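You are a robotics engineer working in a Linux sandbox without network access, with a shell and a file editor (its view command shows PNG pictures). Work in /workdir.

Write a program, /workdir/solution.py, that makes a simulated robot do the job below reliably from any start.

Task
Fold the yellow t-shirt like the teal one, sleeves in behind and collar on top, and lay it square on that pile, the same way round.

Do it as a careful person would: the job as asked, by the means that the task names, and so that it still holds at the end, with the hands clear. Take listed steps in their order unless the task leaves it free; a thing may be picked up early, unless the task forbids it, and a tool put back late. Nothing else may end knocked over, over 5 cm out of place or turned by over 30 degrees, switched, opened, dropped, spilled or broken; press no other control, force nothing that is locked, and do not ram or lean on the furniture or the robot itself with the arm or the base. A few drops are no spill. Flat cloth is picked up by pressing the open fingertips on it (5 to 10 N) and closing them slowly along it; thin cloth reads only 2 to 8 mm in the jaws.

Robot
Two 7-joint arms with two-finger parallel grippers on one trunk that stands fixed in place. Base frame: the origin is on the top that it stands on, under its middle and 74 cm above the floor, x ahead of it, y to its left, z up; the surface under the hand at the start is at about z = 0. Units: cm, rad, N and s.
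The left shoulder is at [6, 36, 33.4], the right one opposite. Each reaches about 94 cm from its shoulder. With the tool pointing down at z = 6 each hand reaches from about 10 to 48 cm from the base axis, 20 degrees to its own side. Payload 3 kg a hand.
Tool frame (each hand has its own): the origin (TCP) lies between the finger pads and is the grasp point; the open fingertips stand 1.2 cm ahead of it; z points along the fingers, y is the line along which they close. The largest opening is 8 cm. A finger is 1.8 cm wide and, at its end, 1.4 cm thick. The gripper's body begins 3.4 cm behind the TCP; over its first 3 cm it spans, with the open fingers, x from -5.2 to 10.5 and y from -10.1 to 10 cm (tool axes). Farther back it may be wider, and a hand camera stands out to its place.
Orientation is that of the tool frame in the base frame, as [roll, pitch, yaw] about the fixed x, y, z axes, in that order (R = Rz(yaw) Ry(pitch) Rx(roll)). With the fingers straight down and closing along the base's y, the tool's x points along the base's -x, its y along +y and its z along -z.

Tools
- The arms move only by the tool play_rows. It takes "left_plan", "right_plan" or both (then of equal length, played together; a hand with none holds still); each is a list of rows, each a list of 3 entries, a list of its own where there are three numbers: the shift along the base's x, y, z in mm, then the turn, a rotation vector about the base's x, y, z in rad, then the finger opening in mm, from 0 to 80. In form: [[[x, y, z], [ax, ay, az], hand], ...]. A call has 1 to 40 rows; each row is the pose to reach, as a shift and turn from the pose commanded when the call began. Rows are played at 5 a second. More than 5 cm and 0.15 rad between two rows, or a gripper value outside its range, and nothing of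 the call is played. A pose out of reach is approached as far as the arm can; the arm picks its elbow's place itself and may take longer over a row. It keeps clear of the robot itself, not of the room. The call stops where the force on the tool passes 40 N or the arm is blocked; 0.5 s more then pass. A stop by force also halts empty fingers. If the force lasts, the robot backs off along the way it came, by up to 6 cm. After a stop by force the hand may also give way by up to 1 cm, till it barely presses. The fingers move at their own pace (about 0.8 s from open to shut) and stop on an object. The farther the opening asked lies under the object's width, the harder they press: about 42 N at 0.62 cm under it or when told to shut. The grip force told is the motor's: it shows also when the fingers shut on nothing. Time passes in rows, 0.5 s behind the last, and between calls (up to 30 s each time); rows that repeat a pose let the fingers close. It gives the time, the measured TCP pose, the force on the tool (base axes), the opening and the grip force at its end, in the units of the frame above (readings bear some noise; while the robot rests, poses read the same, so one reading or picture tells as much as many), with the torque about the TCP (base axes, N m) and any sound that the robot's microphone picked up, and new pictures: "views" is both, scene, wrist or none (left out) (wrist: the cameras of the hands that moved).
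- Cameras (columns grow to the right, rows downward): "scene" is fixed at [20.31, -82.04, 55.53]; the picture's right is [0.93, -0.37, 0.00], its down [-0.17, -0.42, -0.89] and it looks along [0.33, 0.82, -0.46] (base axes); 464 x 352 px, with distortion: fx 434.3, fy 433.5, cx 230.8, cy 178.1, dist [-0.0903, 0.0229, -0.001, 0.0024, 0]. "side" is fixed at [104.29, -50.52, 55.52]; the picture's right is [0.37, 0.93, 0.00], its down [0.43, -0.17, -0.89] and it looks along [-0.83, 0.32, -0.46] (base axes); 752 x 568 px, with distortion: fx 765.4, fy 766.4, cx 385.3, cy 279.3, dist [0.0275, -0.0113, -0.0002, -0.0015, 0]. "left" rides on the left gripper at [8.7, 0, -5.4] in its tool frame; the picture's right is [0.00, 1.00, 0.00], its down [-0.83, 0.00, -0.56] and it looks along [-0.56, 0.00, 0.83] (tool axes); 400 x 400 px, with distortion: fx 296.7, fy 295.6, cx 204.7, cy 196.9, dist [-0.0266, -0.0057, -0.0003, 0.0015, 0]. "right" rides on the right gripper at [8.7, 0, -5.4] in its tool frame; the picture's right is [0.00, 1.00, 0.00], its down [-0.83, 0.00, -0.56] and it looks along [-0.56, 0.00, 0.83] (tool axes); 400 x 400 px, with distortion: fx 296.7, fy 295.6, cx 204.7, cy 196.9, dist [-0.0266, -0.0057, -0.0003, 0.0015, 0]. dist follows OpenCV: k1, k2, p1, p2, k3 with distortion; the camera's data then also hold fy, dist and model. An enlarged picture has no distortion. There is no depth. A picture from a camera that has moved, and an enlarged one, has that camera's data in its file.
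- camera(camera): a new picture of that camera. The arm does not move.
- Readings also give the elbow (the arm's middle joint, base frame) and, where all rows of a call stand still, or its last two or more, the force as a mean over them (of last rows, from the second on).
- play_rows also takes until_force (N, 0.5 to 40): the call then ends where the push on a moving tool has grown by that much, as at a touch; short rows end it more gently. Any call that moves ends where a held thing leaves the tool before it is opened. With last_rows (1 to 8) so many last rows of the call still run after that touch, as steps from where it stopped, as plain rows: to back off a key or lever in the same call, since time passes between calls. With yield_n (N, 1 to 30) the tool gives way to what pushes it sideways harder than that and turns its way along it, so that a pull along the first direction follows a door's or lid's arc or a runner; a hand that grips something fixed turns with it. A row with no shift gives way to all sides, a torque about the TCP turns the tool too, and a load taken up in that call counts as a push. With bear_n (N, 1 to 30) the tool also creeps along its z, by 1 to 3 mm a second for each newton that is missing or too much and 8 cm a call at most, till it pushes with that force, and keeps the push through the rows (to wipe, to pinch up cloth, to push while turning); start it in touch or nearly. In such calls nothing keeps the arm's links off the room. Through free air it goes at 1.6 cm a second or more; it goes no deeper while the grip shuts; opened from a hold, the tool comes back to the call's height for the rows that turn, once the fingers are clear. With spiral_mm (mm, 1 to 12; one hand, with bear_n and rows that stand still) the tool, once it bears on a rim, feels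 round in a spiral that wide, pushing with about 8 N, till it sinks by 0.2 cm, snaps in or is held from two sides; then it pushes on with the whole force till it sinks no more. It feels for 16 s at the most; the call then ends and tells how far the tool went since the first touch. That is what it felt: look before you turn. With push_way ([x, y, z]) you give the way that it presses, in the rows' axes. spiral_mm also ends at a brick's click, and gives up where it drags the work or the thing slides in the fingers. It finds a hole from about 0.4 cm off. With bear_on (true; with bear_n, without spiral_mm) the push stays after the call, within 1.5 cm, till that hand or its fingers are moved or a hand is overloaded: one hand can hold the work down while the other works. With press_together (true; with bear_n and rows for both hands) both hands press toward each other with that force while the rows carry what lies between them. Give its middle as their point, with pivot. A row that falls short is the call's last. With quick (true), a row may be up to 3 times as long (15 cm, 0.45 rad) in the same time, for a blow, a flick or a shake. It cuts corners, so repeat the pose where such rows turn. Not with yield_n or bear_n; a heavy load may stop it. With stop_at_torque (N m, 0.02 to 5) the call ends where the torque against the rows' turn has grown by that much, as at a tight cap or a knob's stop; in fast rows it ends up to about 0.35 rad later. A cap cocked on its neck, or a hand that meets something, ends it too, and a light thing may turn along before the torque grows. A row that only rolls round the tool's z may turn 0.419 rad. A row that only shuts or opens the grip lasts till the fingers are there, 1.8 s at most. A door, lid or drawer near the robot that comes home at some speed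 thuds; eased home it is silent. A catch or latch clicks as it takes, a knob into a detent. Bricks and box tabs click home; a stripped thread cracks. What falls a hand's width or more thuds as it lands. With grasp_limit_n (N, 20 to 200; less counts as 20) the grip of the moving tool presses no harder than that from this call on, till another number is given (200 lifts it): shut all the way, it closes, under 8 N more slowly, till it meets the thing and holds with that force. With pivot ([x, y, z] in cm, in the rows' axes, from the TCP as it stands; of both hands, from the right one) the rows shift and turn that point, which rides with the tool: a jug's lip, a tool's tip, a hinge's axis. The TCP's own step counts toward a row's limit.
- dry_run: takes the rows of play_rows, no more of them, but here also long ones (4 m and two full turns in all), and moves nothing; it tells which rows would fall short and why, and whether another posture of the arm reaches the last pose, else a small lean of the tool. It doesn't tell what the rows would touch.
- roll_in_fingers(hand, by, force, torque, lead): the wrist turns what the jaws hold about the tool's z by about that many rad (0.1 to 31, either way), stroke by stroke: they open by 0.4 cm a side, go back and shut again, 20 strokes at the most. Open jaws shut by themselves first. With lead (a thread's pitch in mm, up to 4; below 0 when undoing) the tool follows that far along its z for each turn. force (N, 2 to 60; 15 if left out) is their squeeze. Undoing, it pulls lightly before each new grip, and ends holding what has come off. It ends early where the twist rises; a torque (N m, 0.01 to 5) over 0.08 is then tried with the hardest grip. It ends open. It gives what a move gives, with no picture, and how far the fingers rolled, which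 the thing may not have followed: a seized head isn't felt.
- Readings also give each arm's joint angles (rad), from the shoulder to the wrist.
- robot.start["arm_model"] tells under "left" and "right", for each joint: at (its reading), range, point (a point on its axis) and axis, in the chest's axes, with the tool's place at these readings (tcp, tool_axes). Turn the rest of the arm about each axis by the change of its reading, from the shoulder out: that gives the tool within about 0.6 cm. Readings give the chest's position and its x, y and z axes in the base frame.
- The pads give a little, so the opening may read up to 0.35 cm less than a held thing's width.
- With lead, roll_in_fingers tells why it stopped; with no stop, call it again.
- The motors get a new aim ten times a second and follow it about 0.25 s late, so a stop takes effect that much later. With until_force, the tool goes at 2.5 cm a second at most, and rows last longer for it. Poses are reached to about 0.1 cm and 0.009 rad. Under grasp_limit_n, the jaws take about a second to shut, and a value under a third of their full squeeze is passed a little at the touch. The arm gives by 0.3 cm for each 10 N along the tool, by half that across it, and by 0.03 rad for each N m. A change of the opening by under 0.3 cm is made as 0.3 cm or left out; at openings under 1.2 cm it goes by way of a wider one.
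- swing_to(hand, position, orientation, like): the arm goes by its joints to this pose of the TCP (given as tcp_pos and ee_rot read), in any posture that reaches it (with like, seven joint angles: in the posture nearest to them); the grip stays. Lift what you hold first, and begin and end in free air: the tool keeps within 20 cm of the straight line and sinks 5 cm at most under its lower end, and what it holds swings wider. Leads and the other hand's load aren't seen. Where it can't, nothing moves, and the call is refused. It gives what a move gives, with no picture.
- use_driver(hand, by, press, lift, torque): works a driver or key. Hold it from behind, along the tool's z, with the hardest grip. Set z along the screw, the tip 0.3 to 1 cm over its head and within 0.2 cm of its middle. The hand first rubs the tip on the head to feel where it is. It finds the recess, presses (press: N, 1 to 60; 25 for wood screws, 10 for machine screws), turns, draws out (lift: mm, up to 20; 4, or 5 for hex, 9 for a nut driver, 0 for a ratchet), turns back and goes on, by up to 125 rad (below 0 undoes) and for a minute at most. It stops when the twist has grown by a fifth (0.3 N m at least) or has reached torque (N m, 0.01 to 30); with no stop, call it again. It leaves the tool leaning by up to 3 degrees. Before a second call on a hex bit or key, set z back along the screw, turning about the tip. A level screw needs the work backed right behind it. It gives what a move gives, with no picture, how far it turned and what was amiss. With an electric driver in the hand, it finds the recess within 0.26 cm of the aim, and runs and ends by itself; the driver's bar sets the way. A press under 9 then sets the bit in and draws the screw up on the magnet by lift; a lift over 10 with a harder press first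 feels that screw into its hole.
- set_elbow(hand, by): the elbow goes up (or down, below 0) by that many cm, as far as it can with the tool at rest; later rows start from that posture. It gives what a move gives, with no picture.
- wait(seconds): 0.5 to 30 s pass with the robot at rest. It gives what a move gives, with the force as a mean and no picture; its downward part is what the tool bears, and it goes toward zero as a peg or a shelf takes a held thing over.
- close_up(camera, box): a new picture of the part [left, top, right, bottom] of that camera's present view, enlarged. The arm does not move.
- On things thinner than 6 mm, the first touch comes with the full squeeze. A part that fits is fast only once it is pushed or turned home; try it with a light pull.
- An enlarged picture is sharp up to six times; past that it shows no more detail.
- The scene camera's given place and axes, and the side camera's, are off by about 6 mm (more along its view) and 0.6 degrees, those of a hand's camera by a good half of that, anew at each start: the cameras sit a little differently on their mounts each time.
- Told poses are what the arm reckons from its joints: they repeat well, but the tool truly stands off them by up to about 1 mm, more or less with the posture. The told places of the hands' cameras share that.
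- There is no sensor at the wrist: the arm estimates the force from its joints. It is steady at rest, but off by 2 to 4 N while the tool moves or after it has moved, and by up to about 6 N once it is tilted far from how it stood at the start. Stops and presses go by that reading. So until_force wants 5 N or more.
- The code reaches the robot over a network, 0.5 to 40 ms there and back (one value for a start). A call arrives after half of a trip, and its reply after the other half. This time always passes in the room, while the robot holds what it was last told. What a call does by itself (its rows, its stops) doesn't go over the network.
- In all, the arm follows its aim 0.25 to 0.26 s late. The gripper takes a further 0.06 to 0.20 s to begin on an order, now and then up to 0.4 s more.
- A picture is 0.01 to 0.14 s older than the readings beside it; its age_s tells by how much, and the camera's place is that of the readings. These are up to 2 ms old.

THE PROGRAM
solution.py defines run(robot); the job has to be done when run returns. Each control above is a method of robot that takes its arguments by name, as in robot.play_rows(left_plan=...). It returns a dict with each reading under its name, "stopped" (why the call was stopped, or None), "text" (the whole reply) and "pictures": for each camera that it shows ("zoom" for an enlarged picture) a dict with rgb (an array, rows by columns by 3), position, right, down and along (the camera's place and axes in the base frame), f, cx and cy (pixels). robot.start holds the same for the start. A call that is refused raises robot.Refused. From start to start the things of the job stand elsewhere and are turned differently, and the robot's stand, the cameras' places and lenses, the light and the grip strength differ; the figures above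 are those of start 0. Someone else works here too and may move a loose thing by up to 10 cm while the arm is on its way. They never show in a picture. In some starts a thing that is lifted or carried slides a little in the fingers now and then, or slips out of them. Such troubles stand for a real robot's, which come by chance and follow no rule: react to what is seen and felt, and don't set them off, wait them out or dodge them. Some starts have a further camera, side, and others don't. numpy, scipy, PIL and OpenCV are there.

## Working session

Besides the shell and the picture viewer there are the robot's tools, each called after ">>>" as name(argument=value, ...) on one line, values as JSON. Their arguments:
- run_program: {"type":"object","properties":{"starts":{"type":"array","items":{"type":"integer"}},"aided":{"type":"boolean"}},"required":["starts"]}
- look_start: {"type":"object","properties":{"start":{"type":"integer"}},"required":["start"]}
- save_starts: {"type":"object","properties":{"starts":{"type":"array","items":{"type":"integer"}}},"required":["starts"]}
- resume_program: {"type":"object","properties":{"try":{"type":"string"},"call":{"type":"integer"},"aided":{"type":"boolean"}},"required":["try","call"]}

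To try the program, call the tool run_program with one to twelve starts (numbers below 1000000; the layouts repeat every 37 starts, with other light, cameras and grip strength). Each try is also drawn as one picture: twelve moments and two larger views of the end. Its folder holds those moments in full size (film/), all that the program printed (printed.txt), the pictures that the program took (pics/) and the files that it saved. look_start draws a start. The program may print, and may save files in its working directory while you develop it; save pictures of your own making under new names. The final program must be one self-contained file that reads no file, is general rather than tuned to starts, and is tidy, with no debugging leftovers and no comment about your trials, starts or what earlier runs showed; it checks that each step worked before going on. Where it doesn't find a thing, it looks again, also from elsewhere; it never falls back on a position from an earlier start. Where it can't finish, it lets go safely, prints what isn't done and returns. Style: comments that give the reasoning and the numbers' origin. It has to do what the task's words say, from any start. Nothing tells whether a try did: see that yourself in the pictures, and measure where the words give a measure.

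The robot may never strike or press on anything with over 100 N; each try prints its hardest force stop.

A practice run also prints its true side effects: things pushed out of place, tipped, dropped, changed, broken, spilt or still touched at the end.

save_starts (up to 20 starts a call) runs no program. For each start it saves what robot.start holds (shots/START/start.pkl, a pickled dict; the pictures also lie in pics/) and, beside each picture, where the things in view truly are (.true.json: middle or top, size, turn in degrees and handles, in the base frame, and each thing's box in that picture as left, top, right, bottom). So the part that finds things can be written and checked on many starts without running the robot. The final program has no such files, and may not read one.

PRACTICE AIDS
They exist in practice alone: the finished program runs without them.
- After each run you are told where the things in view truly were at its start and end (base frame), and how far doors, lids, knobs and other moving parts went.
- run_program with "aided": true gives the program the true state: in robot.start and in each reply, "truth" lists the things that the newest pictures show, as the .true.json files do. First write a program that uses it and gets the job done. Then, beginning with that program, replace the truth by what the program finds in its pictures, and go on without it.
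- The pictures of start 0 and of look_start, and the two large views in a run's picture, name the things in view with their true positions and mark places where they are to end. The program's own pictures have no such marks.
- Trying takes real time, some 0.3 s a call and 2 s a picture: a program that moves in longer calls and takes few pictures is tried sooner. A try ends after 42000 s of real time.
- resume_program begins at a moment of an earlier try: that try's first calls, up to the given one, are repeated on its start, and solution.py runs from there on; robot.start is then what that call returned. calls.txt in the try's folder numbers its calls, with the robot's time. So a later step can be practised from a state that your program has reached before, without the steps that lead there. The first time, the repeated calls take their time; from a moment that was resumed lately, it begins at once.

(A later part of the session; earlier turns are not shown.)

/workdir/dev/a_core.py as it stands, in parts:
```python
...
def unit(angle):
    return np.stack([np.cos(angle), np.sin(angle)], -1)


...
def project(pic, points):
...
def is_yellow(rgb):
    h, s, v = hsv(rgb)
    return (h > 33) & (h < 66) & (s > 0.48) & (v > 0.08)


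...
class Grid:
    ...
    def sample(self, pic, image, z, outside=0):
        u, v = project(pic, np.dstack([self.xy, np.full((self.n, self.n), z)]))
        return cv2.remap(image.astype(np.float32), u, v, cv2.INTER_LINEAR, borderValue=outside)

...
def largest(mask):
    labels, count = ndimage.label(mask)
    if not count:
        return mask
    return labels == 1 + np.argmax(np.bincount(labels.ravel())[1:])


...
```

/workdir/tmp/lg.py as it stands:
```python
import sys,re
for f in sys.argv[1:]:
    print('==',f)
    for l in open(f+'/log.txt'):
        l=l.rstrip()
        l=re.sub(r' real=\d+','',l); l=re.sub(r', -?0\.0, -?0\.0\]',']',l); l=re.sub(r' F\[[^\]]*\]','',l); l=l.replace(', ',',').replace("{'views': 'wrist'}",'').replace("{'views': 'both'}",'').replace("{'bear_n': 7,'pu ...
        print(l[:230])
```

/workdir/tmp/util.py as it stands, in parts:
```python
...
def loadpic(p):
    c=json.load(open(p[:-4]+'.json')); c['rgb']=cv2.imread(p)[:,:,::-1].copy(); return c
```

```bash
cd /workdir && for s in 4 14 11; do python3 tmp/lg.py runs/011_start$s | grep -v 'dry stop' | cut -c1-210; done
```

```text
== runs/011_start4
m1 t=2.9 rows=11 l:[38.1,24.0,63.1,-0.0,-0.5,-0.0] w8.0 e0 r:[38.1,-24.0,63.1,0.0,-0.5,0.0] w8.0 e2 
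SURVEY PICS 001
SURVEY TRUTH [[32.4,-21.1,0.2],[40.9,-24.4,0.2],[44.9,-23.8,0.1],[28.6,-15.6,0.1]] neck [45.6,-11.0,0.2] open 0.21 top 7.3
room [40. 38. 30. 68.] [ 25.6 -47. ] 47
lobes [((6.5),[46.0,-11.5]),((5.1),[26.8,-18.8]),((4.7),[32.8,-25.0]),((4.5),[45.2,-22.8]),((4.0),[40.0,-25.8]),((3.8),[33.0,-10.5])]
CONE cost 0.01 ok
m2 t=20.5 rows=27 l:[32.0,47.9,42.0,-0.8] w8.0 e21 r:[45.2,-22.8,1.8,2.7] w2.8 e1
m3 t=26.6 rows=4 r:[45.3,-22.7,1.4,2.7] w0.28 e1 BEAR
m4 t=32.7 rows=27 l:[32.0,48.0,42.0,-0.8] w8.0 e21 r:[48.4,-24.8,21.6,2.3] w0.24 e1
cone [25.  4.] 310
m5 t=36.0 rows=13 l:[32.6,-1.1,30.7,-0.0,-0.6,0.0] w8.0 e1 
WATCH cone PICS 011
WATCH cone TRUTH [[30.9,3.9,0.2],[31.6,-10.5,1.9],[48.3,-25.2,19.8],[24.6,-5.1,0.3]] neck [36.9,-21.7,0.5] open 0.28 top 22.1
LAY cost 0.2 ok
m6 t=43.6 rows=15 l:[31.9,2.9,1.7,-1.0] w3.0 e0 r:[48.4,-24.8,21.7,2.1] w0.24 e1
m7 t=49.8 rows=4 l:[31.9,2.9,1.6,-1.0] w0.24 e0 BEAR
lay hems set() chord 38.1 [ 28. -27.] 220 1 drag 18.0
m8 t=53.1 rows=14 l:[50.9,17.1,34.7,-0.9] w0.24 e1 r:[75.5,-12.1,35.0,2.3] w0.24 e2 
HANG PICS 017
HANG TRUTH [[50.5,18.6,32.8],[55.4,7.5,18.9],[75.6,-12.2,33.0],[57.6,11.3,0.0]] neck [69.7,-7.8,11.4] open 0.22 top 35.5
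m9 t=57.0 rows=16 l:[15.7,-12.5,11.0,-0.9] w0.24 e2 r:[40.2,-41.7,11.0,2.3] w0.24 e0
m10 t=58.3 rows=2 l:[15.7,-12.5,15.0,-0.9] w3.56 e1
m11 t=61.9 rows=15 l:[43.0,-14.0,36.7,-2.6,0.5,0.3] w8.0 e2 
WATCH corners PICS 022
WATCH corners TRUTH [[14.0,-7.4,0.3],[26.9,-17.2,0.1],[40.6,-41.7,9.1],[44.7,0.3,1.0]] neck [51.6,-25.1,0.4] open 0.57 top 11.4
corners [((0.68),[44.6,1.3],[11.0,-31.0]),((1.58),[49.9,-33.1],[-19.0,-13.0])]
LAY cost 0.77 ok
m12 t=67.7 rows=14 l:[44.0,-0.5,1.7,-1.7] w3.04 e2 r:[40.2,-41.7,10.9,1.5] w0.24 e0
m13 t=73.8 rows=4 l:[44.2,-0.6,1.5,-1.7] w0.36 e2 BEAR
lay hems {'left'} chord 42.5 [67. -8.] 30 1 drag 12.0
m14 t=77.8 rows=16 l:[11.6,-15.4,46.7,-1.0,-0.1,0.3] w0.36 e1 r:[32.7,-52.0,47.0,2.1] w0.24 e7 
HANG PICS 028
HANG TRUTH [[12.8,-24.4,11.7],[30.6,-48.7,15.6],[33.1,-51.9,44.7],[11.1,-14.4,46.3]] neck [24.1,-32.8,33.3] open 0.22 top 47.5
m15 t=81.9 rows=18 l:[56.6,10.8,10.9,-1.1] w0.36 e1 r:[77.8,-25.9,11.0,2.1] w0.24 e1
m16 t=83.3 rows=2 r:[77.7,-26.0,15.0,2.1] w3.44 e1
m17 t=86.0 rows=10 r:[44.4,-15.9,36.7,2.1,0.3,-0.5] w7.96 e2 
WATCH corners PICS 033
WATCH corners TRUTH [[34.1,-11.1,0.2],[52.7,-35.7,0.3],[76.7,-22.3,-7.2],[56.1,11.6,10.2]] neck [64.7,-7.9,0.1] open 0.72 top 10.6
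corners [((0.23),[34.8,-11.6],[-13.0,-30.0]),((0.35),[53.1,-37.5],[19.0,-27.0])]
LAY cost 0.37 ok
m18 t=92.7 rows=17 l:[56.6,10.9,10.9,-2.3] w0.36 e4 r:[36.6,-12.0,1.8,0.9] w3.0 e2
m19 t=98.8 rows=4 r:[36.6,-12.0,1.5,0.9] w0.4 e1 BEAR
lay hems {'left','right'} chord 31.8 [ 43. -31.] 290 1 drag 18.0
m20 t=104.8 rows=26 l:[10.4,15.5,44.0,0.3] w0.32 e41 r:[38.5,25.8,43.8,3.5] w0.36 e2 
HANG PICS 039
HANG TRUTH [[40.2,25.2,41.9],[45.5,25.1,14.8],[20.4,24.0,0.6],[9.4,15.2,43.2]] neck [11.7,12.3,19.3] open 0.19 top 43.8
m21 t=111.5 rows=19 l:[29.2,-36.1,11.1,0.3] w0.32 e1 r:[57.4,-25.9,11.1,3.5] w0.36 e0
m22 t=113.6 rows=2 l:[29.2,-36.2,15.0,0.3] w3.52 e1
m23 t=119.2 rows=24 l:[29.0,-3.9,36.7,-2.6,0.5,0.3] w8.0 e2 
WATCH top PICS 052
WATCH top TRUTH [[59.0,-26.5,9.1],[52.6,-8.9,0.1],[26.1,6.7,1.0],[30.4,-38.5,5.9]] neck [19.4,-18.3,0.2] open 0.81 top 11.0
face up True 376 F [9.4 3.7] chord 36.3
SIDE cost 0.42 ok
m24 t=125.5 rows=23 l:[26.3,-9.7,1.7,-0.5] w3.04 e2 r:[57.4,-25.9,11.1,2.7] w0.36 e2
m25 t=131.7 rows=4 l:[26.4,-9.8,1.5,-0.5] w0.36 e3 BEAR
berth [ 34. -14.] 150 -1 more 0 origin [15.4 -3.3]
m26 t=136.0 rows=15 l:[36.6,25.6,34.6,-0.7] w0.36 e6 r:[66.5,1.7,35.0,2.5] w0.36 e1 
HANG PICS 058
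HANG TRUTH [[66.9,0.0,33.2],[57.6,12.4,9.2],[35.6,29.7,19.0],[49.1,12.0,7.6]] neck [34.0,25.9,23.5] open 0.16 top 35.0
m27 t=142.3 rows=25 l:[14.1,-13.3,2.6,-0.4] w0.36 e2 r:[49.5,-27.3,2.4,2.8] w0.36 e1 
m28 t=144.2 rows=4 l:[14.1,-13.4,13.5,-0.4] w3.44 e1 r:[49.5,-27.4,13.5,2.8] w3.48 e0
m29 t=147.1 rows=12 l:[32.5,10.3,50.0,-1.5,-0.0,0.1] w8.0 e5 r:[32.6,-28.2,48.8,1.5,-0.0,-0.2] w7.96 e6 
LOOK side PICS 063
LOOK side TRUTH [[49.7,-30.4,0.5],[48.2,-7.9,1.3],[16.1,1.8,1.0],[42.6,-4.4,0.4]] neck [16.7,-5.1,0.2] open 0.55 top 3.3
far corners [-5.5  1.6] [-12.  -30.2] near edge [10.4  0.3] slope 0.021
FAR cost 0.02 ok
m30 t=151.4 rows=17 l:[16.2,1.4,1.8,-0.3] w2.8 e2 r:[47.4,-8.1,1.7,2.8] w2.84 e2
m31 t=153.9 rows=4 l:[16.3,1.3,1.5,-0.3] w0.28 e2 r:[47.3,-8.1,1.4,2.8] w0.24 e2 BEAR
m32 t=154.8 rows=7 l:[16.3,1.4,1.6,-0.3] w0.28 ERR8.0 e2 r:[47.2,-8.3,1.5,2.8] w0.24 ERR5.2 e2  stopped in row 2 (left hand): the force on the tool passed its limit at 40 N (the readings are from after the stop
     | stops so far: 1,the hardest at 40 N
FAILED stopped in row 2 (left hand): the force on the tool passed its limit at 40 N (the readings are from after the stop); the commanded pose is now the measured one
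== runs/011_start14
m1 t=2.7 rows=10 l:[38.1,24.0,63.1,0.0,-0.5,-0.0] w8.0 e1 r:[38.0,-24.0,63.1,0.0,-0.5,-0.0] w8.0 e1 
SURVEY PICS 001
SURVEY TRUTH [[38.1,-21.2,0.2],[44.9,-27.4,0.2],[48.9,-28.2,0.1],[36.6,-14.6,0.1]] neck [54.2,-16.5,0.2] open 0.2 top 7.3
room [40. 22. 29. 68.] [ 29.2 -48.1] 49
lobes [((7.2),[55.5,-16.8]),((5.1),[34.8,-17.0]),((4.7),[49.5,-28.5]),((4.2),[38.8,-25.2]),((3.8),[43.5,-11.2]),((3.7),[49.0,-15.0])]
CONE cost 0.05 ok
m2 t=19.3 rows=21 l:[34.7,-17.0,1.8,0.2] w2.82 e2 r:[32.1,-48.0,42.0,0.8] w8.0 e12
m3 t=20.8 rows=4 l:[34.9,-17.0,1.6,0.1] w0.35 e2 BEAR
m4 t=26.8 rows=27 l:[20.6,12.0,21.7,-1.0,-0.2,0.3] w0.35 e4 r:[32.0,-48.0,42.0,0.8] w8.0 e12
cone [ 39. -20.] 120
m5 t=30.1 rows=10 r:[39.7,-12.5,30.7,0.5,-0.5,-0.3] w8.0 e0 
WATCH cone PICS 010
WATCH cone TRUTH [[28.6,6.7,0.2],[28.4,-8.0,0.1],[36.4,-14.1,1.3],[20.3,13.5,14.4]] neck [28.3,3.4,0.9] open 0.26 top 22.0
LAY cost 0.27 NO
LAY cost 0.27 ok
m6 t=39.7 rows=20 l:[20.7,11.8,21.7,-1.0,-0.2,0.3] w0.35 e4 r:[37.2,-13.2,1.8,2.2] w2.98 e2
m7 t=45.9 rows=4 r:[37.2,-13.3,1.4,2.2] w0.38 e2 BEAR
lay hems set() chord 36.4 [ 28. -27.] 220 -1 drag 18.0
m8 t=50.2 rows=15 l:[51.5,16.4,35.1,-0.9] w0.35 e1 r:[74.9,-11.5,34.9,2.3] w0.38 e1 
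HANG PICS 018
HANG TRUTH [[49.3,18.6,6.3],[67.1,-5.8,1.9],[75.0,-11.8,34.2],[51.8,17.0,27.8]] neck [67.8,3.6,22.3] open 0.21 top 35.7
m9 t=54.7 rows=16 l:[16.5,-13.1,11.0,-0.9] w0.35 e3 r:[39.7,-41.0,11.0,2.3] w0.38 e0
m10 t=56.0 rows=2 r:[39.7,-41.0,15.0,2.3] w3.49 e0
m11 t=58.6 rows=10 r:[43.9,-8.4,36.7,2.2,0.4,-0.5] w8.0 e7 
WATCH corners PICS 023
WATCH corners TRUTH [[30.8,5.0,0.8],[55.1,-15.6,0.5],[42.3,-43.6,1.3],[18.4,-10.4,5.0]] neck [35.0,-23.7,0.6] open 0.63 top 10.8
corners [((0.31),[55.4,-15.8],[9.0,-28.0]),((0.33),[30.7,5.4],[-23.0,-23.0]),((2.9),[23.5,2.7],[-26.0,-16.0])]
CORNER cost 0.02 ok
m12 t=62.2 rows=14 l:[16.5,-13.1,11.0,-0.1] w0.35 e2 r:[53.6,-16.0,1.6,3.1] w3.04 e7
m13 t=68.3 rows=4 r:[53.7,-15.8,1.5,3.1] w0.26 e7 BEAR
m14 t=69.7 rows=2 l:[16.5,-13.1,15.0,-0.1] w3.55 e1
LAY cost 0.28 ok
m15 t=74.8 rows=11 l:[30.9,3.6,1.7,-0.7] w3.04 e1 r:[53.6,-15.9,1.5,2.4] w0.26 e5
m16 t=80.9 rows=4 l:[30.9,3.5,1.5,-0.7] w0.26 e1 BEAR
lay hems {'left','right'} chord 29.9 [ 43. -31.] 290 1 drag 18.0
m17 t=85.3 rows=18 l:[10.4,15.6,43.7,0.4] w0.22 e19 r:[38.5,25.8,43.6,3.5] w0.26 e6 
HANG PICS 035
HANG TRUTH [[9.8,16.3,42.0],[39.9,27.1,42.4],[39.2,31.9,8.1],[5.9,17.1,10.9]] neck [23.5,23.3,1.9] open 0.16 top 43.3
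m18 t=90.3 rows=19 l:[29.2,-36.2,11.0,0.3] w0.22 e9 r:[57.4,-25.9,11.0,3.5] w0.26 e5
m19 t=92.8 rows=2 l:[29.2,-36.2,15.0,0.3] w3.52 e11
m20 t=97.5 rows=20 l:[35.4,-5.1,36.6,-0.8,-0.4,0.4] w7.94 e18 
WATCH top PICS 045
WATCH top TRUTH [[30.0,-33.6,1.3],[58.5,-24.6,9.7],[55.3,4.2,-1.8],[18.3,-13.7,0.6]] neck [30.9,3.1,0.7] open 0.85 top 10.2
face up True 367 F [ 9.4 -3.7] chord 36.3
SIDE cost 0.4 ok
m21 t=102.8 rows=17 l:[40.3,4.8,1.7,-1.1] w2.98 e31 r:[57.4,-25.9,11.1,2.1] w0.26 e3
m22 t=108.9 rows=4 l:[40.4,4.7,1.5,-1.1] w0.35 e31 BEAR
berth [ 34. -14.] 150 -1 more 0 origin [15.4 -3.3]
m23 t=112.4 rows=14 l:[36.6,25.6,34.7,-0.7] w0.35 e34 r:[66.5,1.9,34.9,2.5] w0.26 e4 
HANG PICS 052
HANG TRUTH [[54.2,2.6,6.1],[67.8,1.9,33.5],[43.8,22.5,20.7],[39.9,23.4,0.5]] neck [34.0,27.8,24.8] open 0.16 top 34.3
m24 t=118.0 rows=25 l:[14.1,-13.4,2.6,-0.4] w0.35 e21 r:[49.6,-27.4,2.5,2.8] w0.26 e4 
m25 t=119.8 rows=4 l:[14.1,-13.4,13.5,-0.4] w3.55 e19 r:[49.5,-27.5,13.5,2.8] w3.55 e1
m26 t=122.7 rows=12 l:[32.5,10.2,50.0,-1.5,-0.0,0.1] w7.97 e32 r:[32.7,-28.2,48.8,1.5,-0.0,-0.2] w8.0 e18 
LOOK side PICS 057
LOOK side TRUTH [[47.7,-18.7,0.2],[49.5,-26.4,2.7],[27.7,-8.1,1.4],[35.4,10.6,0.7]] neck [15.7,-5.4,0.2] open 0.64 top 3.5
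far corners [-22.8 -12.9] [ -1.5 -35.9] near edge [10.1  0. ] slope 0.067
FAR cost 0.01 ok
m27 t=126.5 rows=14 l:[35.5,10.2,1.7,-1.2] w2.82 e40 r:[46.8,-19.0,1.8,1.9] w2.75 e9
m28 t=132.7 rows=4 l:[35.5,10.2,1.4,-1.2] w0.38 e40 r:[46.8,-19.0,1.8,1.9] w0.19 e9 BEAR
m29 t=133.6 rows=16 l:[35.3,9.7,2.5,-1.2] w0.26 ERR26.0 e40 r:[47.0,-18.8,2.0,2.0] w0.19 ERR15.6 e9  stopped in row 2 (right hand): the force on the tool passed its limit at 45 N (the readings are from after th
     | stops so far: 1,the hardest at 45 N
FAILED stopped in row 2 (right hand): the force on the tool passed its limit at 45 N (the readings are from after the stop); the commanded pose is now the measured one
== runs/011_start11
m1 t=2.8 rows=11 l:[38.0,24.0,63.1,0.0,-0.5,-0.0] w8.0 e1 r:[38.0,-24.0,63.1,-0.0,-0.5,-0.0] w8.0 e3 
SURVEY PICS 001
SURVEY TRUTH [[37.8,-25.9,0.2],[45.8,-30.4,0.2],[49.9,-30.4,0.1],[34.9,-19.8,0.1]] neck [52.4,-17.8,0.2] open 0.21 top 7.3
room [39. 35. 30. 68.] [ 25.7 -44.4] 45
lobes [((8.0),[53.8,-18.5]),((5.3),[32.8,-22.8]),((4.5),[50.8,-29.5]),((4.0),[38.5,-29.5]),((4.0),[45.0,-31.5]),((3.6),[36.2,-17.5])]
CONE cost 0.02 ok
m2 t=20.6 rows=26 l:[32.1,48.0,42.0,-0.8] w8.0 e23 r:[50.7,-29.5,1.8,2.5] w2.77 e2
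m3 t=23.1 rows=4 r:[50.8,-29.5,1.5,2.5] w0.29 e2 BEAR
m4 t=29.1 rows=27 l:[31.9,48.0,42.0,-0.8] w8.0 e24 r:[52.4,-26.8,21.7,2.3] w0.27 e0
cone [29.  2.] 310
m5 t=32.4 rows=14 l:[36.7,-3.0,30.7,0.0,-0.6,-0.0] w8.0 e1 
WATCH cone PICS 010
WATCH cone TRUTH [[27.0,-10.9,0.2],[48.3,-13.0,0.2],[52.4,-27.0,19.4],[34.3,-1.4,0.3]] neck [50.0,-16.5,0.2] open 0.3 top 22.8
LAY cost 0.21 ok
m6 t=39.8 rows=14 l:[34.4,-2.5,1.7,-0.9] w3.02 e1 r:[52.4,-26.8,21.6,2.2] w0.27 e0
m7 t=45.9 rows=4 l:[34.3,-2.6,1.5,-0.9] w0.35 e1 BEAR
lay hems set() chord 36.4 [ 29. -24.] 230 1 drag 18.0
m8 t=49.6 rows=14 l:[44.5,23.0,34.8,-0.7] w0.35 e6 r:[72.0,-0.1,35.0,2.4,0.2,-0.2] w0.27 e3 
HANG PICS 016
HANG TRUTH [[48.5,19.1,-0.1],[66.5,8.1,5.4],[72.5,-0.7,32.9],[44.1,23.4,33.3]] neck [59.0,11.0,17.0] open 0.21 top 35.7
m9 t=54.2 rows=16 l:[15.0,-12.4,11.0,-0.7] w0.35 e2 r:[42.9,-35.8,11.0,2.4] w0.27 e0
m10 t=55.5 rows=2 l:[15.0,-12.3,15.0,-0.7] w3.55 e1
m11 t=58.1 rows=9 l:[44.1,-9.7,36.7,-1.6,0.0,0.6] w8.0 e1 
WATCH corners PICS 021
WATCH corners TRUTH [[38.8,7.0,0.2],[52.9,-10.7,1.0],[42.9,-35.9,8.8],[13.2,-8.8,0.2]] neck [37.4,-15.1,0.6] open 0.55 top 12.2
corners [((0.25),[38.9,7.2],[12.0,-30.0]),((0.35),[57.4,-12.9],[-15.0,-27.0])]
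LAY cost 0.77 ok
m12 t=64.8 rows=14 l:[38.9,5.2,1.7,-1.5] w3.02 e0 r:[42.9,-35.8,11.0,1.7] w0.26 e0
m13 t=71.0 rows=4 l:[39.0,5.3,1.4,-1.5] w0.42 e0 BEAR
lay hems {'left'} chord 42.4 [67. -8.] 30 1 drag 12.0
m14 t=74.7 rows=16 l:[11.5,-15.4,46.7,-1.0,-0.1,0.3] w0.42 e1 r:[32.6,-51.8,46.9,2.1] w0.26 e7 
HANG PICS 027
HANG TRUTH [[10.6,-13.8,46.7],[21.2,-33.8,23.6],[32.3,-52.1,44.6],[12.4,-26.3,14.4]] neck [19.6,-33.1,37.0] open 0.21 top 48.1
m15 t=78.8 rows=18 l:[56.7,10.8,11.0,-1.1] w0.42 e0 r:[77.8,-25.9,11.0,2.1] w0.26 e1
m16 t=80.3 rows=2 r:[77.8,-25.9,15.1,2.1] w3.46 e1
m17 t=82.9 rows=10 r:[44.3,-16.0,36.6,2.1,0.3,-0.5] w7.95 e2 
WATCH corners PICS 032
WATCH corners TRUTH [[55.9,12.3,10.5],[54.4,-13.7,0.2],[77.3,-19.5,-5.6],[37.2,-12.2,1.4]] neck [61.9,-8.6,1.7] open 0.43 top 10.5
corners [((1.52),[35.5,-12.9],[-11.0,-30.0]),((3.01),[38.2,-7.3],[-15.0,-25.0])]
FAILED no corner
```

View /workdir/runs/011_start4/film.png

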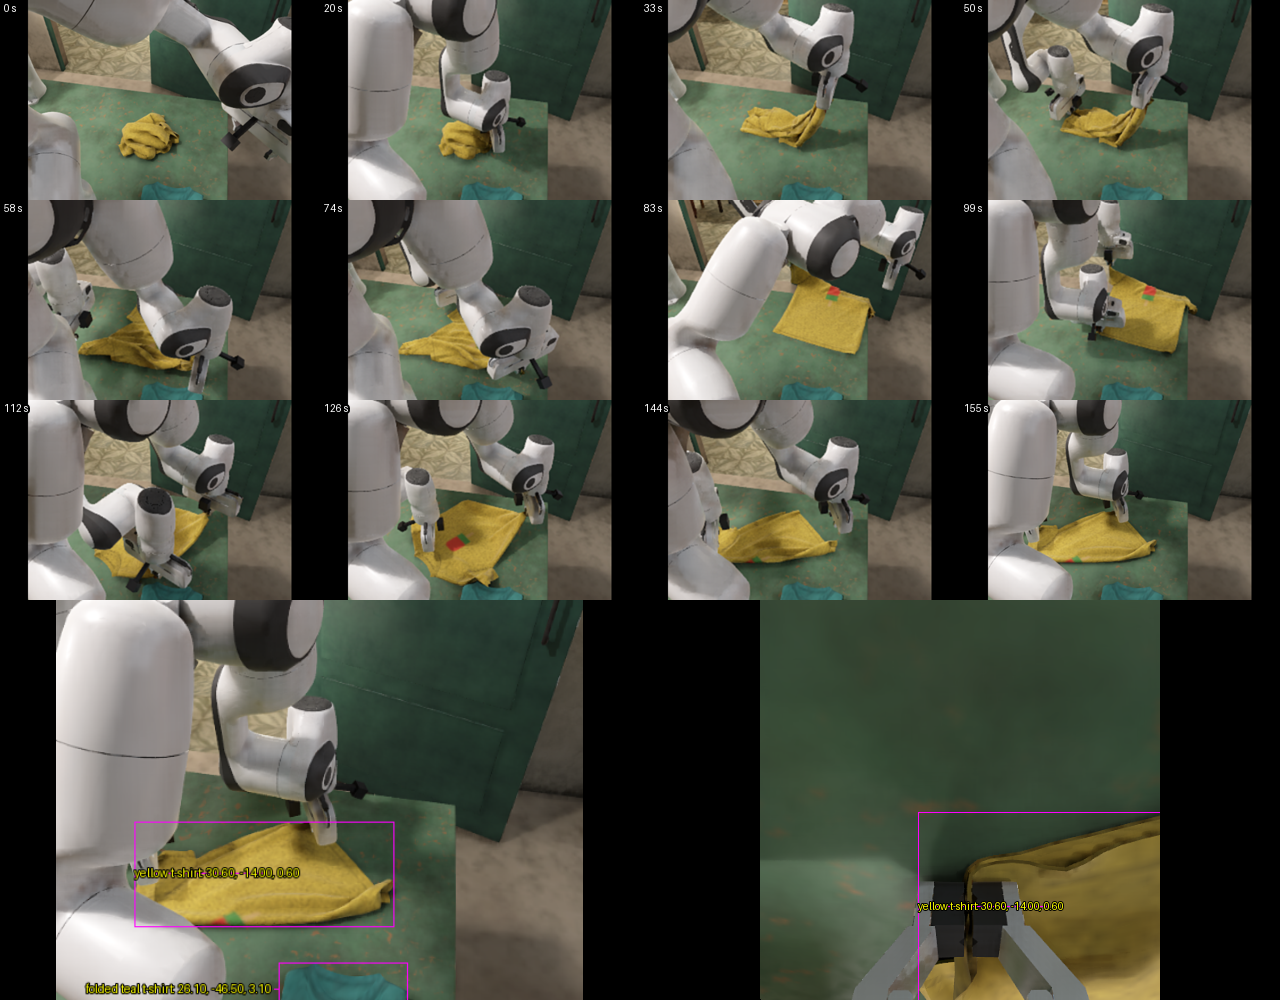

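```bash
cd /workdir && cat tmp/stages.py; cat tmp/util.py | head -60; tail -3 runs/011_start4/log.txt | cut -c1-100; grep -o 't=[0-9.]* real=[0-9]*' runs/011_start4/log.txt | tr '\n' ' '; for s in 2 21 5 13; do python3 tmp/lg.py runs/011_start$s | grep -v 'dry stop' | cut -c1-210; done
```

```text
import sys,glob,os,numpy as np,cv2
sys.path.insert(0,'/workdir/dev'); sys.path.insert(0,'/workdir/tmp')
from a_core import *
import util
def looks(d):
    out=[]
    for f in sorted(glob.glob(d+'/pics/*_left.png'))[2:]:
        r=f.replace('_left','_right')
        if os.path.exists(r):
            a,b=util.loadpic(f),util.loadpic(r)
            if min(a['position'][2],b['position'][2])>53 and max(a['position'][2],b['position'][2])<60 and a['along'][2]<-0.8 and not os.path.exists(f.replace('_left','_scene')): out.append((os.path.basename(f)[:3],a,b))
    return out
def view(a,b,c,half=32,res=0.16,z=0.5):
    n=int(2*half/res); g=(np.arange(n)*res-half)
    P=np.array(c)+(-g)[:,None,None]*unit(0.)+g[None,:,None]*unit(-np.pi/2)
    u,v=project(a,np.dstack([P,np.full((n,n),z)])); im=cv2.remap(a['rgb'],u,v,cv2.INTER_CUBIC)
    return np.ascontiguousarray(np.clip(im*(150/np.percentile(im,80)),0,255).astype(np.uint8))
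if __name__=='__main__':
    rows=[]
    for d in sys.argv[1:]:
        ims=[]
        for n,a,b in looks(d):
            g=Grid((35,-5),45,0.5); m=largest(g.sample(a,is_yellow(a['rgb']),0.5)>0.5); p=g.xy[m]; c=(p.max(0)+p.min(0))/2 if len(p) else (35,0)
            im=view(a,b,c); cv2.putText(im,d.split('_start')[1]+' '+n,(4,14),0,0.5,(255,255,255)); ims.append(im)
        rows+=ims
    cols=4; rows+=[np.zeros_like(rows[0])]*(-len(rows)%cols)
    cv2.imwrite('/workdir/tmp/a.png',np.vstack([np.hstack(rows[i:i+cols]) for i in range(0,len(rows),cols)])[:,:,::-1])
import pickle, json, numpy as np, cv2
def project(cam,P):
    P=np.asarray(P,float)
    d=P-np.asarray(cam['position'])
    z=d@np.asarray(cam['along']); x=d@np.asarray(cam['right'])/z; y=d@np.asarray(cam['down'])/z
    k=cam.get('dist')
    r2=x*x+y*y
    if k is not None:
        s=1+k[0]*r2+k[1]*r2*r2+k[4]*r2**3
        x,y=x*s+2*k[2]*x*y+k[3]*(r2+2*x*x), y*s+k[2]*(r2+2*y*y)+2*k[3]*x*y
    u=cam['f']*x+cam['cx']; v=cam.get('fy',cam['f'])*y+cam['cy']
    bad=(z<=1)|(r2>1.5)
    return np.where(bad,-1e4,u),np.where(bad,-1e4,v)
def top(cam,x0=-60,x1=100,y0=-90,y1=90,res=0.25,z=0):
    xs=np.arange(x1,x0,-res); ys=np.arange(y1,y0,-res)
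    X,Y=np.meshgrid(xs,ys,indexing='ij')
    u,v=project(cam,np.stack([X,Y,np.full_like(X,z)],-1))
    return cv2.remap(cam['rgb'],u.astype(np.float32),v.astype(np.float32),cv2.INTER_LINEAR)
def loadpic(p):
    c=json.load(open(p[:-4]+'.json')); c['rgb']=cv2.imread(p)[:,:,::-1].copy(); return c
m32 t=154.8 real=3533 rows=7 l:[16.3, 1.4, 1.6, -0.3, 0.0, -0.0] F[-0.1, -1.8, 0.9] w0.28 ERR8.0 e2 
     | stops so far: 1, the hardest at 40 N
FAILED stopped in row 2 (left hand): the force on the tool passed its limit at 40 N (the readings ar
t=2.9 real=8 t=20.5 real=95 t=26.6 real=489 t=32.7 real=836 t=36.0 real=976 t=43.6 real=1306 t=49.8 real=1513 t=53.1 real=1576 t=57.0 real=1661 t=58.3 real=1693 t=61.9 real=1761 t=67.7 real=1894 t=73.8 real=2065 t=77.8 real=2136 t=81.9 real=2211 t=83.3 real=2241 t=86.0 real=2299 t=92.7 real=2449 t=98.8 real=2564 t=104.8 real=2668 t=111.5 real=2798 t=113.6 real=2842 t=119.2 real=2978 t=125.5 real=3099 t=131.7 real=3247 t=136.0 real=3317 t=142.3 real=3432 t=144.2 real=3458 t=147.1 real=3468 t=151.4 real=3484 t=153.9 real=3518 t=154.8 real=3533 == runs/011_start2
m1 t=2.9 rows=11 l:[38.0,24.0,63.1,-0.0,-0.5,0.0] w8.01 e3 r:[38.1,-24.1,63.1,-0.0,-0.5,0.0] w8.01 e1 
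SURVEY PICS 001
SURVEY TRUTH [[27.8,24.7,0.2],[32.8,32.3,0.2],[33.0,36.4,0.1],[21.6,22.2,0.1]] neck [20.6,39.8,0.2] open 0.21 top 7.3
room [57. 29. 21. 40.] [43.5 11.2] 134
lobes [((6.3),[20.5,40.2]),((5.5),[33.0,36.8]),((5.2),[24.2,20.0]),((3.9),[31.0,25.0]),((3.8),[17.8,25.5]),((3.6),[32.8,30.8])]
CONE cost 0.23 ok
m2 t=19.2 rows=26 l:[33.3,37.0,1.8,-2.5,-0.2,-0.2] w2.79 e4 r:[32.0,-47.9,42.0,0.8] w8.01 e22
m3 t=25.4 rows=4 l:[33.2,37.0,1.6,-2.4,-0.2,-0.2] w0.37 e4 BEAR
m4 t=31.3 rows=25 l:[28.1,48.8,21.8,-1.7,-0.0,-0.2] w0.35 e1 r:[32.0,-48.0,42.0,0.8] w8.01 e22
cone [22. 12.] 80
m5 t=36.2 rows=18 r:[26.8,19.0,30.7,0.3,-0.6,-0.1] w8.01 e0 
WATCH cone PICS 011
WATCH cone TRUTH [[21.9,9.9,0.2],[18.4,27.7,0.6],[28.0,48.0,20.3],[18.3,16.2,0.2]] neck [28.8,37.3,0.2] open 0.31 top 21.3
LAY cost 1.83 ok
m6 t=44.1 rows=17 l:[28.6,48.3,21.8,-0.7,-0.4,0.4] w0.35 e15 r:[21.4,11.0,1.7,0.9,0.2,0.2] w3.04 e2
m7 t=45.8 rows=4 r:[21.4,11.0,1.5,0.9,0.2,0.2] w0.26 e2 BEAR
lay hems set() chord 43.2 [46.  8.] 20 1 drag 6.0
m8 t=51.8 rows=17 l:[6.7,16.8,35.0,-0.2] w0.35 e24 r:[21.6,-23.9,34.6,1.4] w0.26 e9 
HANG PICS 017
HANG TRUTH [[21.5,-24.8,33.3],[15.3,-6.1,9.3],[7.2,16.6,33.3],[17.0,-15.3,1.0]] neck [11.1,8.7,9.3] open 0.23 top 34.4
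m9 t=54.9 rows=12 l:[38.7,28.3,11.1,-0.2] w0.37 e0 r:[53.5,-12.3,11.0,1.4] w0.26 e6
m10 t=56.2 rows=2 r:[53.4,-12.2,15.1,1.4] w3.45 e5
m11 t=58.5 rows=9 r:[25.8,3.3,36.7,1.0,-0.3,-0.5] w8.01 e0 
WATCH corners PICS 021
WATCH corners TRUTH [[51.8,-8.7,-6.1],[28.7,-1.4,0.2],[39.1,28.3,9.3],[21.8,-13.0,1.2]] neck [22.5,13.4,0.2] open 0.53 top 10.5
corners [((0.63),[21.1,-14.6],[13.0,-31.0])]
LAY cost 2.44 ok
m12 t=64.9 rows=20 l:[38.7,28.3,11.0,-1.9] w0.35 e1 r:[22.2,-12.8,1.7,1.2,-0.1,-0.3] w2.99 e4
m13 t=71.1 rows=4 r:[22.3,-12.8,1.6,1.2,-0.1,-0.3] w0.37 e4 BEAR
lay hems {'right'} chord 45.7 [ 53. -18.] 330 -1 drag 6.0
m14 t=74.4 rows=14 l:[24.5,24.1,47.0,-2.1] w0.35 e1 r:[2.0,-15.0,46.8,1.0] w0.37 e7 
HANG PICS 028
HANG TRUTH [[2.6,-7.2,11.8],[18.0,19.5,13.2],[24.3,23.6,45.3],[1.9,-14.9,46.0]] neck [9.6,7.1,33.9] open 0.2 top 47.0
m15 t=78.7 rows=18 l:[64.5,1.0,11.0,-2.1] w0.35 e0 r:[41.9,-37.9,11.0,1.0] w0.37 e21
m16 t=80.1 rows=2 l:[64.5,1.0,15.1,-2.1] w3.45 e0
m17 t=83.0 rows=11 l:[28.5,-8.3,36.7,-2.7,0.5,0.3] w7.99 e1 
WATCH corners PICS 033
WATCH corners TRUTH [[41.1,-29.1,-23.6],[44.5,-39.6,-40.9],[43.5,-29.2,-36.3],[41.9,-37.8,10.2]] neck [40.2,-36.9,-14.2] open 0.12 top 11.0
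corners [((2.76),[34.7,-20.4],[-11.0,-15.0])]
FAILED no corner
== runs/011_start21
m1 t=2.7 rows=10 l:[38.0,24.0,63.1,0.0,-0.5,-0.0] w8.01 e0 r:[38.0,-24.0,63.1,-0.0,-0.5,0.0] w8.01 e0 
SURVEY PICS 001
SURVEY TRUTH [[28.0,13.6,0.2],[23.4,21.6,0.2],[19.9,23.6,0.1],[27.4,6.9,0.1]] neck [11.3,14.1,0.2] open 0.21 top 7.3
room [64. 43.  4. 76.] [48.5 27.1] 185
lobes [((6.5),[10.8,14.8]),((5.1),[30.8,8.5]),((5.0),[19.8,24.0]),((4.3),[29.5,17.2]),((3.8),[20.2,6.0]),((3.5),[15.2,18.8])]
CONE cost 0.18 ok
m2 t=21.0 rows=20 l:[11.4,14.5,1.9,-0.4,-0.5,0.2] w2.76 e2 r:[32.1,-48.0,42.0,0.8] w8.01 e21
m3 t=23.3 rows=4 l:[11.4,14.5,1.8,-0.4,-0.5,0.2] w0.42 e2 BEAR
m4 t=30.0 rows=30 l:[23.9,10.5,21.9,-1.9] w0.39 e4 r:[32.0,-48.0,42.0,0.8] w8.01 e21
cone [ 30. -26.] 100
m5 t=33.2 rows=9 r:[33.0,-18.1,30.6,0.5,-0.5,-0.3] w8.01 e0 
WATCH cone PICS 010
WATCH cone TRUTH [[25.3,-8.7,0.2],[26.3,-14.0,1.1],[25.4,11.0,4.8],[21.7,6.7,0.1]] neck [23.8,10.3,20.8] open 0.23 top 23.4
LAY cost 0.46 ok
m6 t=42.2 rows=14 l:[23.9,10.5,21.9,-1.8] w0.39 e4 r:[18.6,-13.6,1.8,1.4,-0.1,-0.3] w2.97 e2
m7 t=48.3 rows=4 r:[18.7,-13.4,1.7,1.3,-0.1,-0.3] w0.39 e2 BEAR
lay hems set() chord 32.2 [ 27. -22.] 230 -1 drag 18.0
m8 t=52.8 rows=19 l:[44.1,23.6,35.0,-0.7] w0.36 e1 r:[68.7,2.8,34.8,2.5] w0.36 e2 
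HANG PICS 016
HANG TRUTH [[70.6,-0.3,19.5],[71.4,4.2,27.3],[48.7,24.6,17.3],[45.6,20.7,11.0]] neck [44.4,23.4,33.9] open 0.23 top 36.6
m9 t=56.9 rows=16 l:[14.5,-11.8,11.0,-0.7] w0.36 e6 r:[39.2,-32.3,11.1,2.4] w0.36 e2
m10 t=58.8 rows=2 r:[39.2,-32.3,15.0,2.4] w3.54 e4
m11 t=63.3 rows=9 r:[39.2,-0.7,36.6,2.4,0.4,-0.4] w7.98 e13 
WATCH corners PICS 021
WATCH corners TRUTH [[47.4,-29.4,0.2],[44.2,-30.9,0.8],[26.2,-2.2,1.0],[29.1,-1.7,0.1]] neck [14.9,-11.9,9.8] open 0.4 top 12.6
corners [((1.87),[31.1,0.8],[-11.0,-20.0]),((2.46),[25.0,0.0],[-16.0,-16.0])]
FAILED no corner
== runs/011_start5
m1 t=2.8 rows=11 l:[38.0,24.0,63.1,-0.0,-0.5,0.0] w8.01 e4 r:[38.0,-24.0,63.1,0.0,-0.5,0.0] w8.01 e1 
SURVEY PICS 001
SURVEY TRUTH [[35.8,41.8,0.2],[39.9,50.0,0.2],[39.6,54.1,0.1],[30.0,38.5,0.1]] neck [26.9,55.9,0.2] open 0.2 top 7.3
room [83. 35. 20. 34.] [57.2 30.1] 141
lobes [((5.7),[27.0,56.5]),((5.3),[39.8,54.2]),((4.8),[33.0,36.8]),((4.3),[39.2,42.8]),((3.8),[25.2,43.2]),((3.5),[27.0,50.0])]
CONE cost 0.21 ok
m2 t=17.7 rows=20 l:[33.0,37.4,1.9,1.6,-0.0,-0.6] w2.76 e3 r:[32.0,-48.0,42.0,0.8] w8.01 e21
m3 t=19.7 rows=4 l:[33.1,37.4,1.8,1.6,-0.0,-0.6] w0.3 e3 BEAR
m4 t=28.4 rows=47 l:[28.1,23.8,42.1,-2.2,-0.1,-0.1] w0.3 ERR30.8 e0 r:[32.1,-48.0,42.0,0.8] w8.01 e21
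m5 t=30.4 rows=47 l:[32.3,46.7,22.0,-2.2,-0.2,-0.2] w0.3 e13 r:[32.0,-48.0,42.0,0.8] w8.01 e21
cone [26. 10.] 80
m6 t=35.4 rows=18 r:[30.8,16.6,30.7,0.2,-0.6,-0.1] w8.01 e1 
WATCH cone PICS 011
WATCH cone TRUTH [[37.3,37.9,0.2],[21.8,27.5,0.2],[26.6,21.9,0.1],[31.2,45.4,15.1]] neck [30.3,32.6,2.8] open 0.24 top 22.8
LAY cost 0.68 ok
m7 t=44.2 rows=17 l:[32.4,47.0,22.0,-1.8,-0.0,-0.2] w0.3 e13 r:[26.3,20.2,1.7,1.3] w3.03 e1
m8 t=46.8 rows=4 r:[26.1,20.2,1.6,1.3] w0.48 e1 BEAR
lay hems set() chord 34.1 [ 49. -10.] 310 1 drag 18.0
m9 t=50.6 rows=14 l:[32.8,36.4,35.0,-2.4,-0.2,-0.2] w0.3 e20 r:[7.0,14.7,34.8,0.7,-0.4,-0.4] w0.45 e0 
HANG PICS 017
HANG TRUTH [[36.7,37.3,8.3],[12.4,21.7,1.1],[3.1,13.1,32.2],[30.8,34.5,27.9]] neck [17.9,19.3,27.5] open 0.2 top 35.8
m10 t=55.1 rows=16 l:[62.1,1.0,11.0,-2.4] w0.3 e7 r:[36.0,-20.9,11.0,0.7] w0.45 e1
m11 t=56.4 rows=2 r:[36.0,-21.0,15.0,0.7] w3.45 e3
m12 t=59.6 rows=9 r:[27.3,-4.4,39.2,0.9,-0.1,-0.1] w8.01 e1 
WATCH corners PICS 022
WATCH corners TRUTH [[51.3,5.7,-14.5],[64.7,6.1,-31.2],[53.7,1.2,-31.9],[63.9,0.0,3.7]] neck [64.4,-1.8,-13.2] open 0.13 top 11.4
corners []
FAILED no corner
== runs/011_start13
m1 t=3.5 rows=11 l:[38.0,24.0,63.1,-0.0,-0.5,-0.0] w7.99 e0 r:[38.1,-24.0,63.1,-0.0,-0.5,0.0] w7.99 e0 
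SURVEY PICS 001
SURVEY TRUTH [[33.5,29.0,0.2],[37.5,37.3,0.2],[37.1,41.3,0.1],[27.7,25.6,0.1]] neck [24.4,42.9,0.2] open 0.21 top 7.3
room [62. 29. 37. 40.] [46.  11.1] 141
lobes [((6.2),[24.5,43.2]),((5.4),[30.8,23.5]),((5.2),[37.2,41.0]),((4.2),[36.5,28.8]),((3.8),[23.0,30.2]),((3.6),[37.8,35.0])]
CONE cost 0.1 ok
m2 t=21.3 rows=26 l:[37.2,41.0,1.8,-2.5] w2.83 e7 r:[32.0,-48.0,42.0,0.8] w7.99 e21
m3 t=27.4 rows=4 l:[37.2,41.0,1.4,-2.5] w0.36 e7 BEAR
m4 t=33.9 rows=27 l:[34.1,47.2,22.0,-1.9,-0.1,-0.2] w0.34 e14 r:[32.0,-48.0,42.0,0.8] w7.99 e21
cone [21. 12.] 70
m5 t=38.9 rows=18 r:[27.5,18.8,30.7,0.2,-0.6,-0.1] w7.99 e0 
WATCH cone PICS 011
WATCH cone TRUTH [[19.0,11.5,0.2],[33.9,24.9,0.2],[34.2,47.0,19.7],[26.4,19.3,0.1]] neck [36.1,37.6,0.2] open 0.28 top 22.1
LAY cost 1.44 ok
m6 t=47.2 rows=17 l:[34.3,47.3,21.9,-2.0,-0.1,-0.2] w0.34 e14 r:[20.0,12.8,1.7,1.2,0.1,0.2] w3.05 e1
m7 t=53.4 rows=4 r:[20.0,12.7,1.5,1.2,0.1,0.2] w0.41 e0 BEAR
lay hems set() chord 42.2 [48.  8.] 20 1 drag 6.0
m8 t=57.5 rows=18 l:[9.0,16.4,35.0,-1.2] w0.34 e32 r:[23.3,-23.4,34.7,1.9] w0.38 e12 
HANG PICS 017
HANG TRUTH [[23.9,-25.1,33.7],[21.3,-9.2,16.0],[9.1,16.8,32.9],[19.2,-13.8,0.9]] neck [14.5,8.7,11.5] open 0.23 top 35.0
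m9 t=61.2 rows=12 l:[40.9,27.7,11.0,-1.2] w0.36 e2 r:[55.3,-11.8,11.1,1.9] w0.38 e8
m10 t=62.3 rows=2 r:[55.3,-11.8,15.0,1.9] w3.48 e7
m11 t=64.7 rows=9 r:[27.9,3.3,36.8,1.0,-0.3,-0.5] w7.97 e2 
WATCH corners PICS 021
WATCH corners TRUTH [[52.9,-9.2,-7.6],[31.6,-1.3,0.4],[41.3,28.1,9.0],[23.4,-12.3,1.4]] neck [25.1,13.7,0.3] open 0.5 top 11.0
corners [((0.79),[23.4,-13.4],[12.0,-31.0])]
FAILED no corner
```

```bash
cd /workdir && cat > tmp/watch.py <<'EOF'
import sys,glob,os,re,ast,numpy as np,cv2
sys.path.insert(0,'/workdir/dev'); sys.path.insert(0,'/workdir/tmp')
from a_core import *
import util
def entries(d,pat):
    out=[];last=None
    for l in open(d+'/log.txt'):
        m=re.match(r'(.*) PICS (\d+)',l)
        if m and re.search(pat,m.group(1)): last=[m.group(1),m.group(2),None]; out.append(last)
        elif m: last=None
        m=re.match(r'(.*) TRUTH (\[\[.*\]\]) neck (\[.*?\])',l)
        if m and last: last[2]=ast.literal_eval(m.group(2))+[ast.literal_eval(m.group(3))]
    return out
def view(a,c,half,n,z=0.5):
    res=2*half/n; g=(np.arange(n)*res-half)
    P=np.array(c)+(-g)[:,None,None]*unit(0.)+g[None,:,None]*unit(-np.pi/2)
    u,v=project(a,np.dstack([P,np.full((n,n),z)])); im=cv2.remap(a['rgb'],u,v,cv2.INTER_CUBIC)
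    ok=im.sum(-1)>0
    return np.ascontiguousarray(np.clip(im*(170/np.percentile(im[ok],85)),0,255).astype(np.uint8))
if __name__=='__main__':
    pat,cols,n=sys.argv[1],int(sys.argv[2]),int(sys.argv[3]); half=34
    ims=[]
    for d in sys.argv[4:]:
        for tag,num,tr in entries(d,pat):
            fs=[f for k in (num,'%03d'%(int(num)-1)) for f in glob.glob(f'{d}/pics/{k}_*.png') if 'left' in f or 'right' in f][:1]
            for f in fs:
                a=util.loadpic(f)
                g=Grid((35,-5),55,0.5); m=largest(g.sample(a,is_yellow(a['rgb']),0.5)>0.5); p=g.xy[m]; c=(p.max(0)+p.min(0))/2 if len(p) else np.array((35,0))
                im=view(a,c,half,n); cv2.putText(im,d.split('_start')[1]+' '+num+' '+tag.split()[-1],(4,14),0,0.5,(255,255,255))
                for name,q in zip(('H2','H1','S1','S2','N'),tr or []):
                    u,v=int((half-(q[1]-c[1]))*n/2/half),int((half-(q[0]-c[0]))*n/2/half)
                    col=(255,0,255) if q[2]<4 and q[2]>-1 else (0,255,255)
                    cv2.circle(im,(u,v),2,col,-1); cv2.putText(im,name,(u+3,v-3),0,0.35,col)
                ims.append(im)
    ims+=[np.zeros_like(ims[0])]*(-len(ims)%cols)
    cv2.imwrite('/workdir/tmp/a.png',np.vstack([np.hstack(ims[i:i+cols]) for i in range(0,len(ims),cols)])[:,:,::-1])
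EOF
python3 tmp/watch.py 'WATCH|LOOK' 5 380 runs/011_start4 runs/011_start14 runs/011_start11 runs/011_start31
```

```text
(no output)
```

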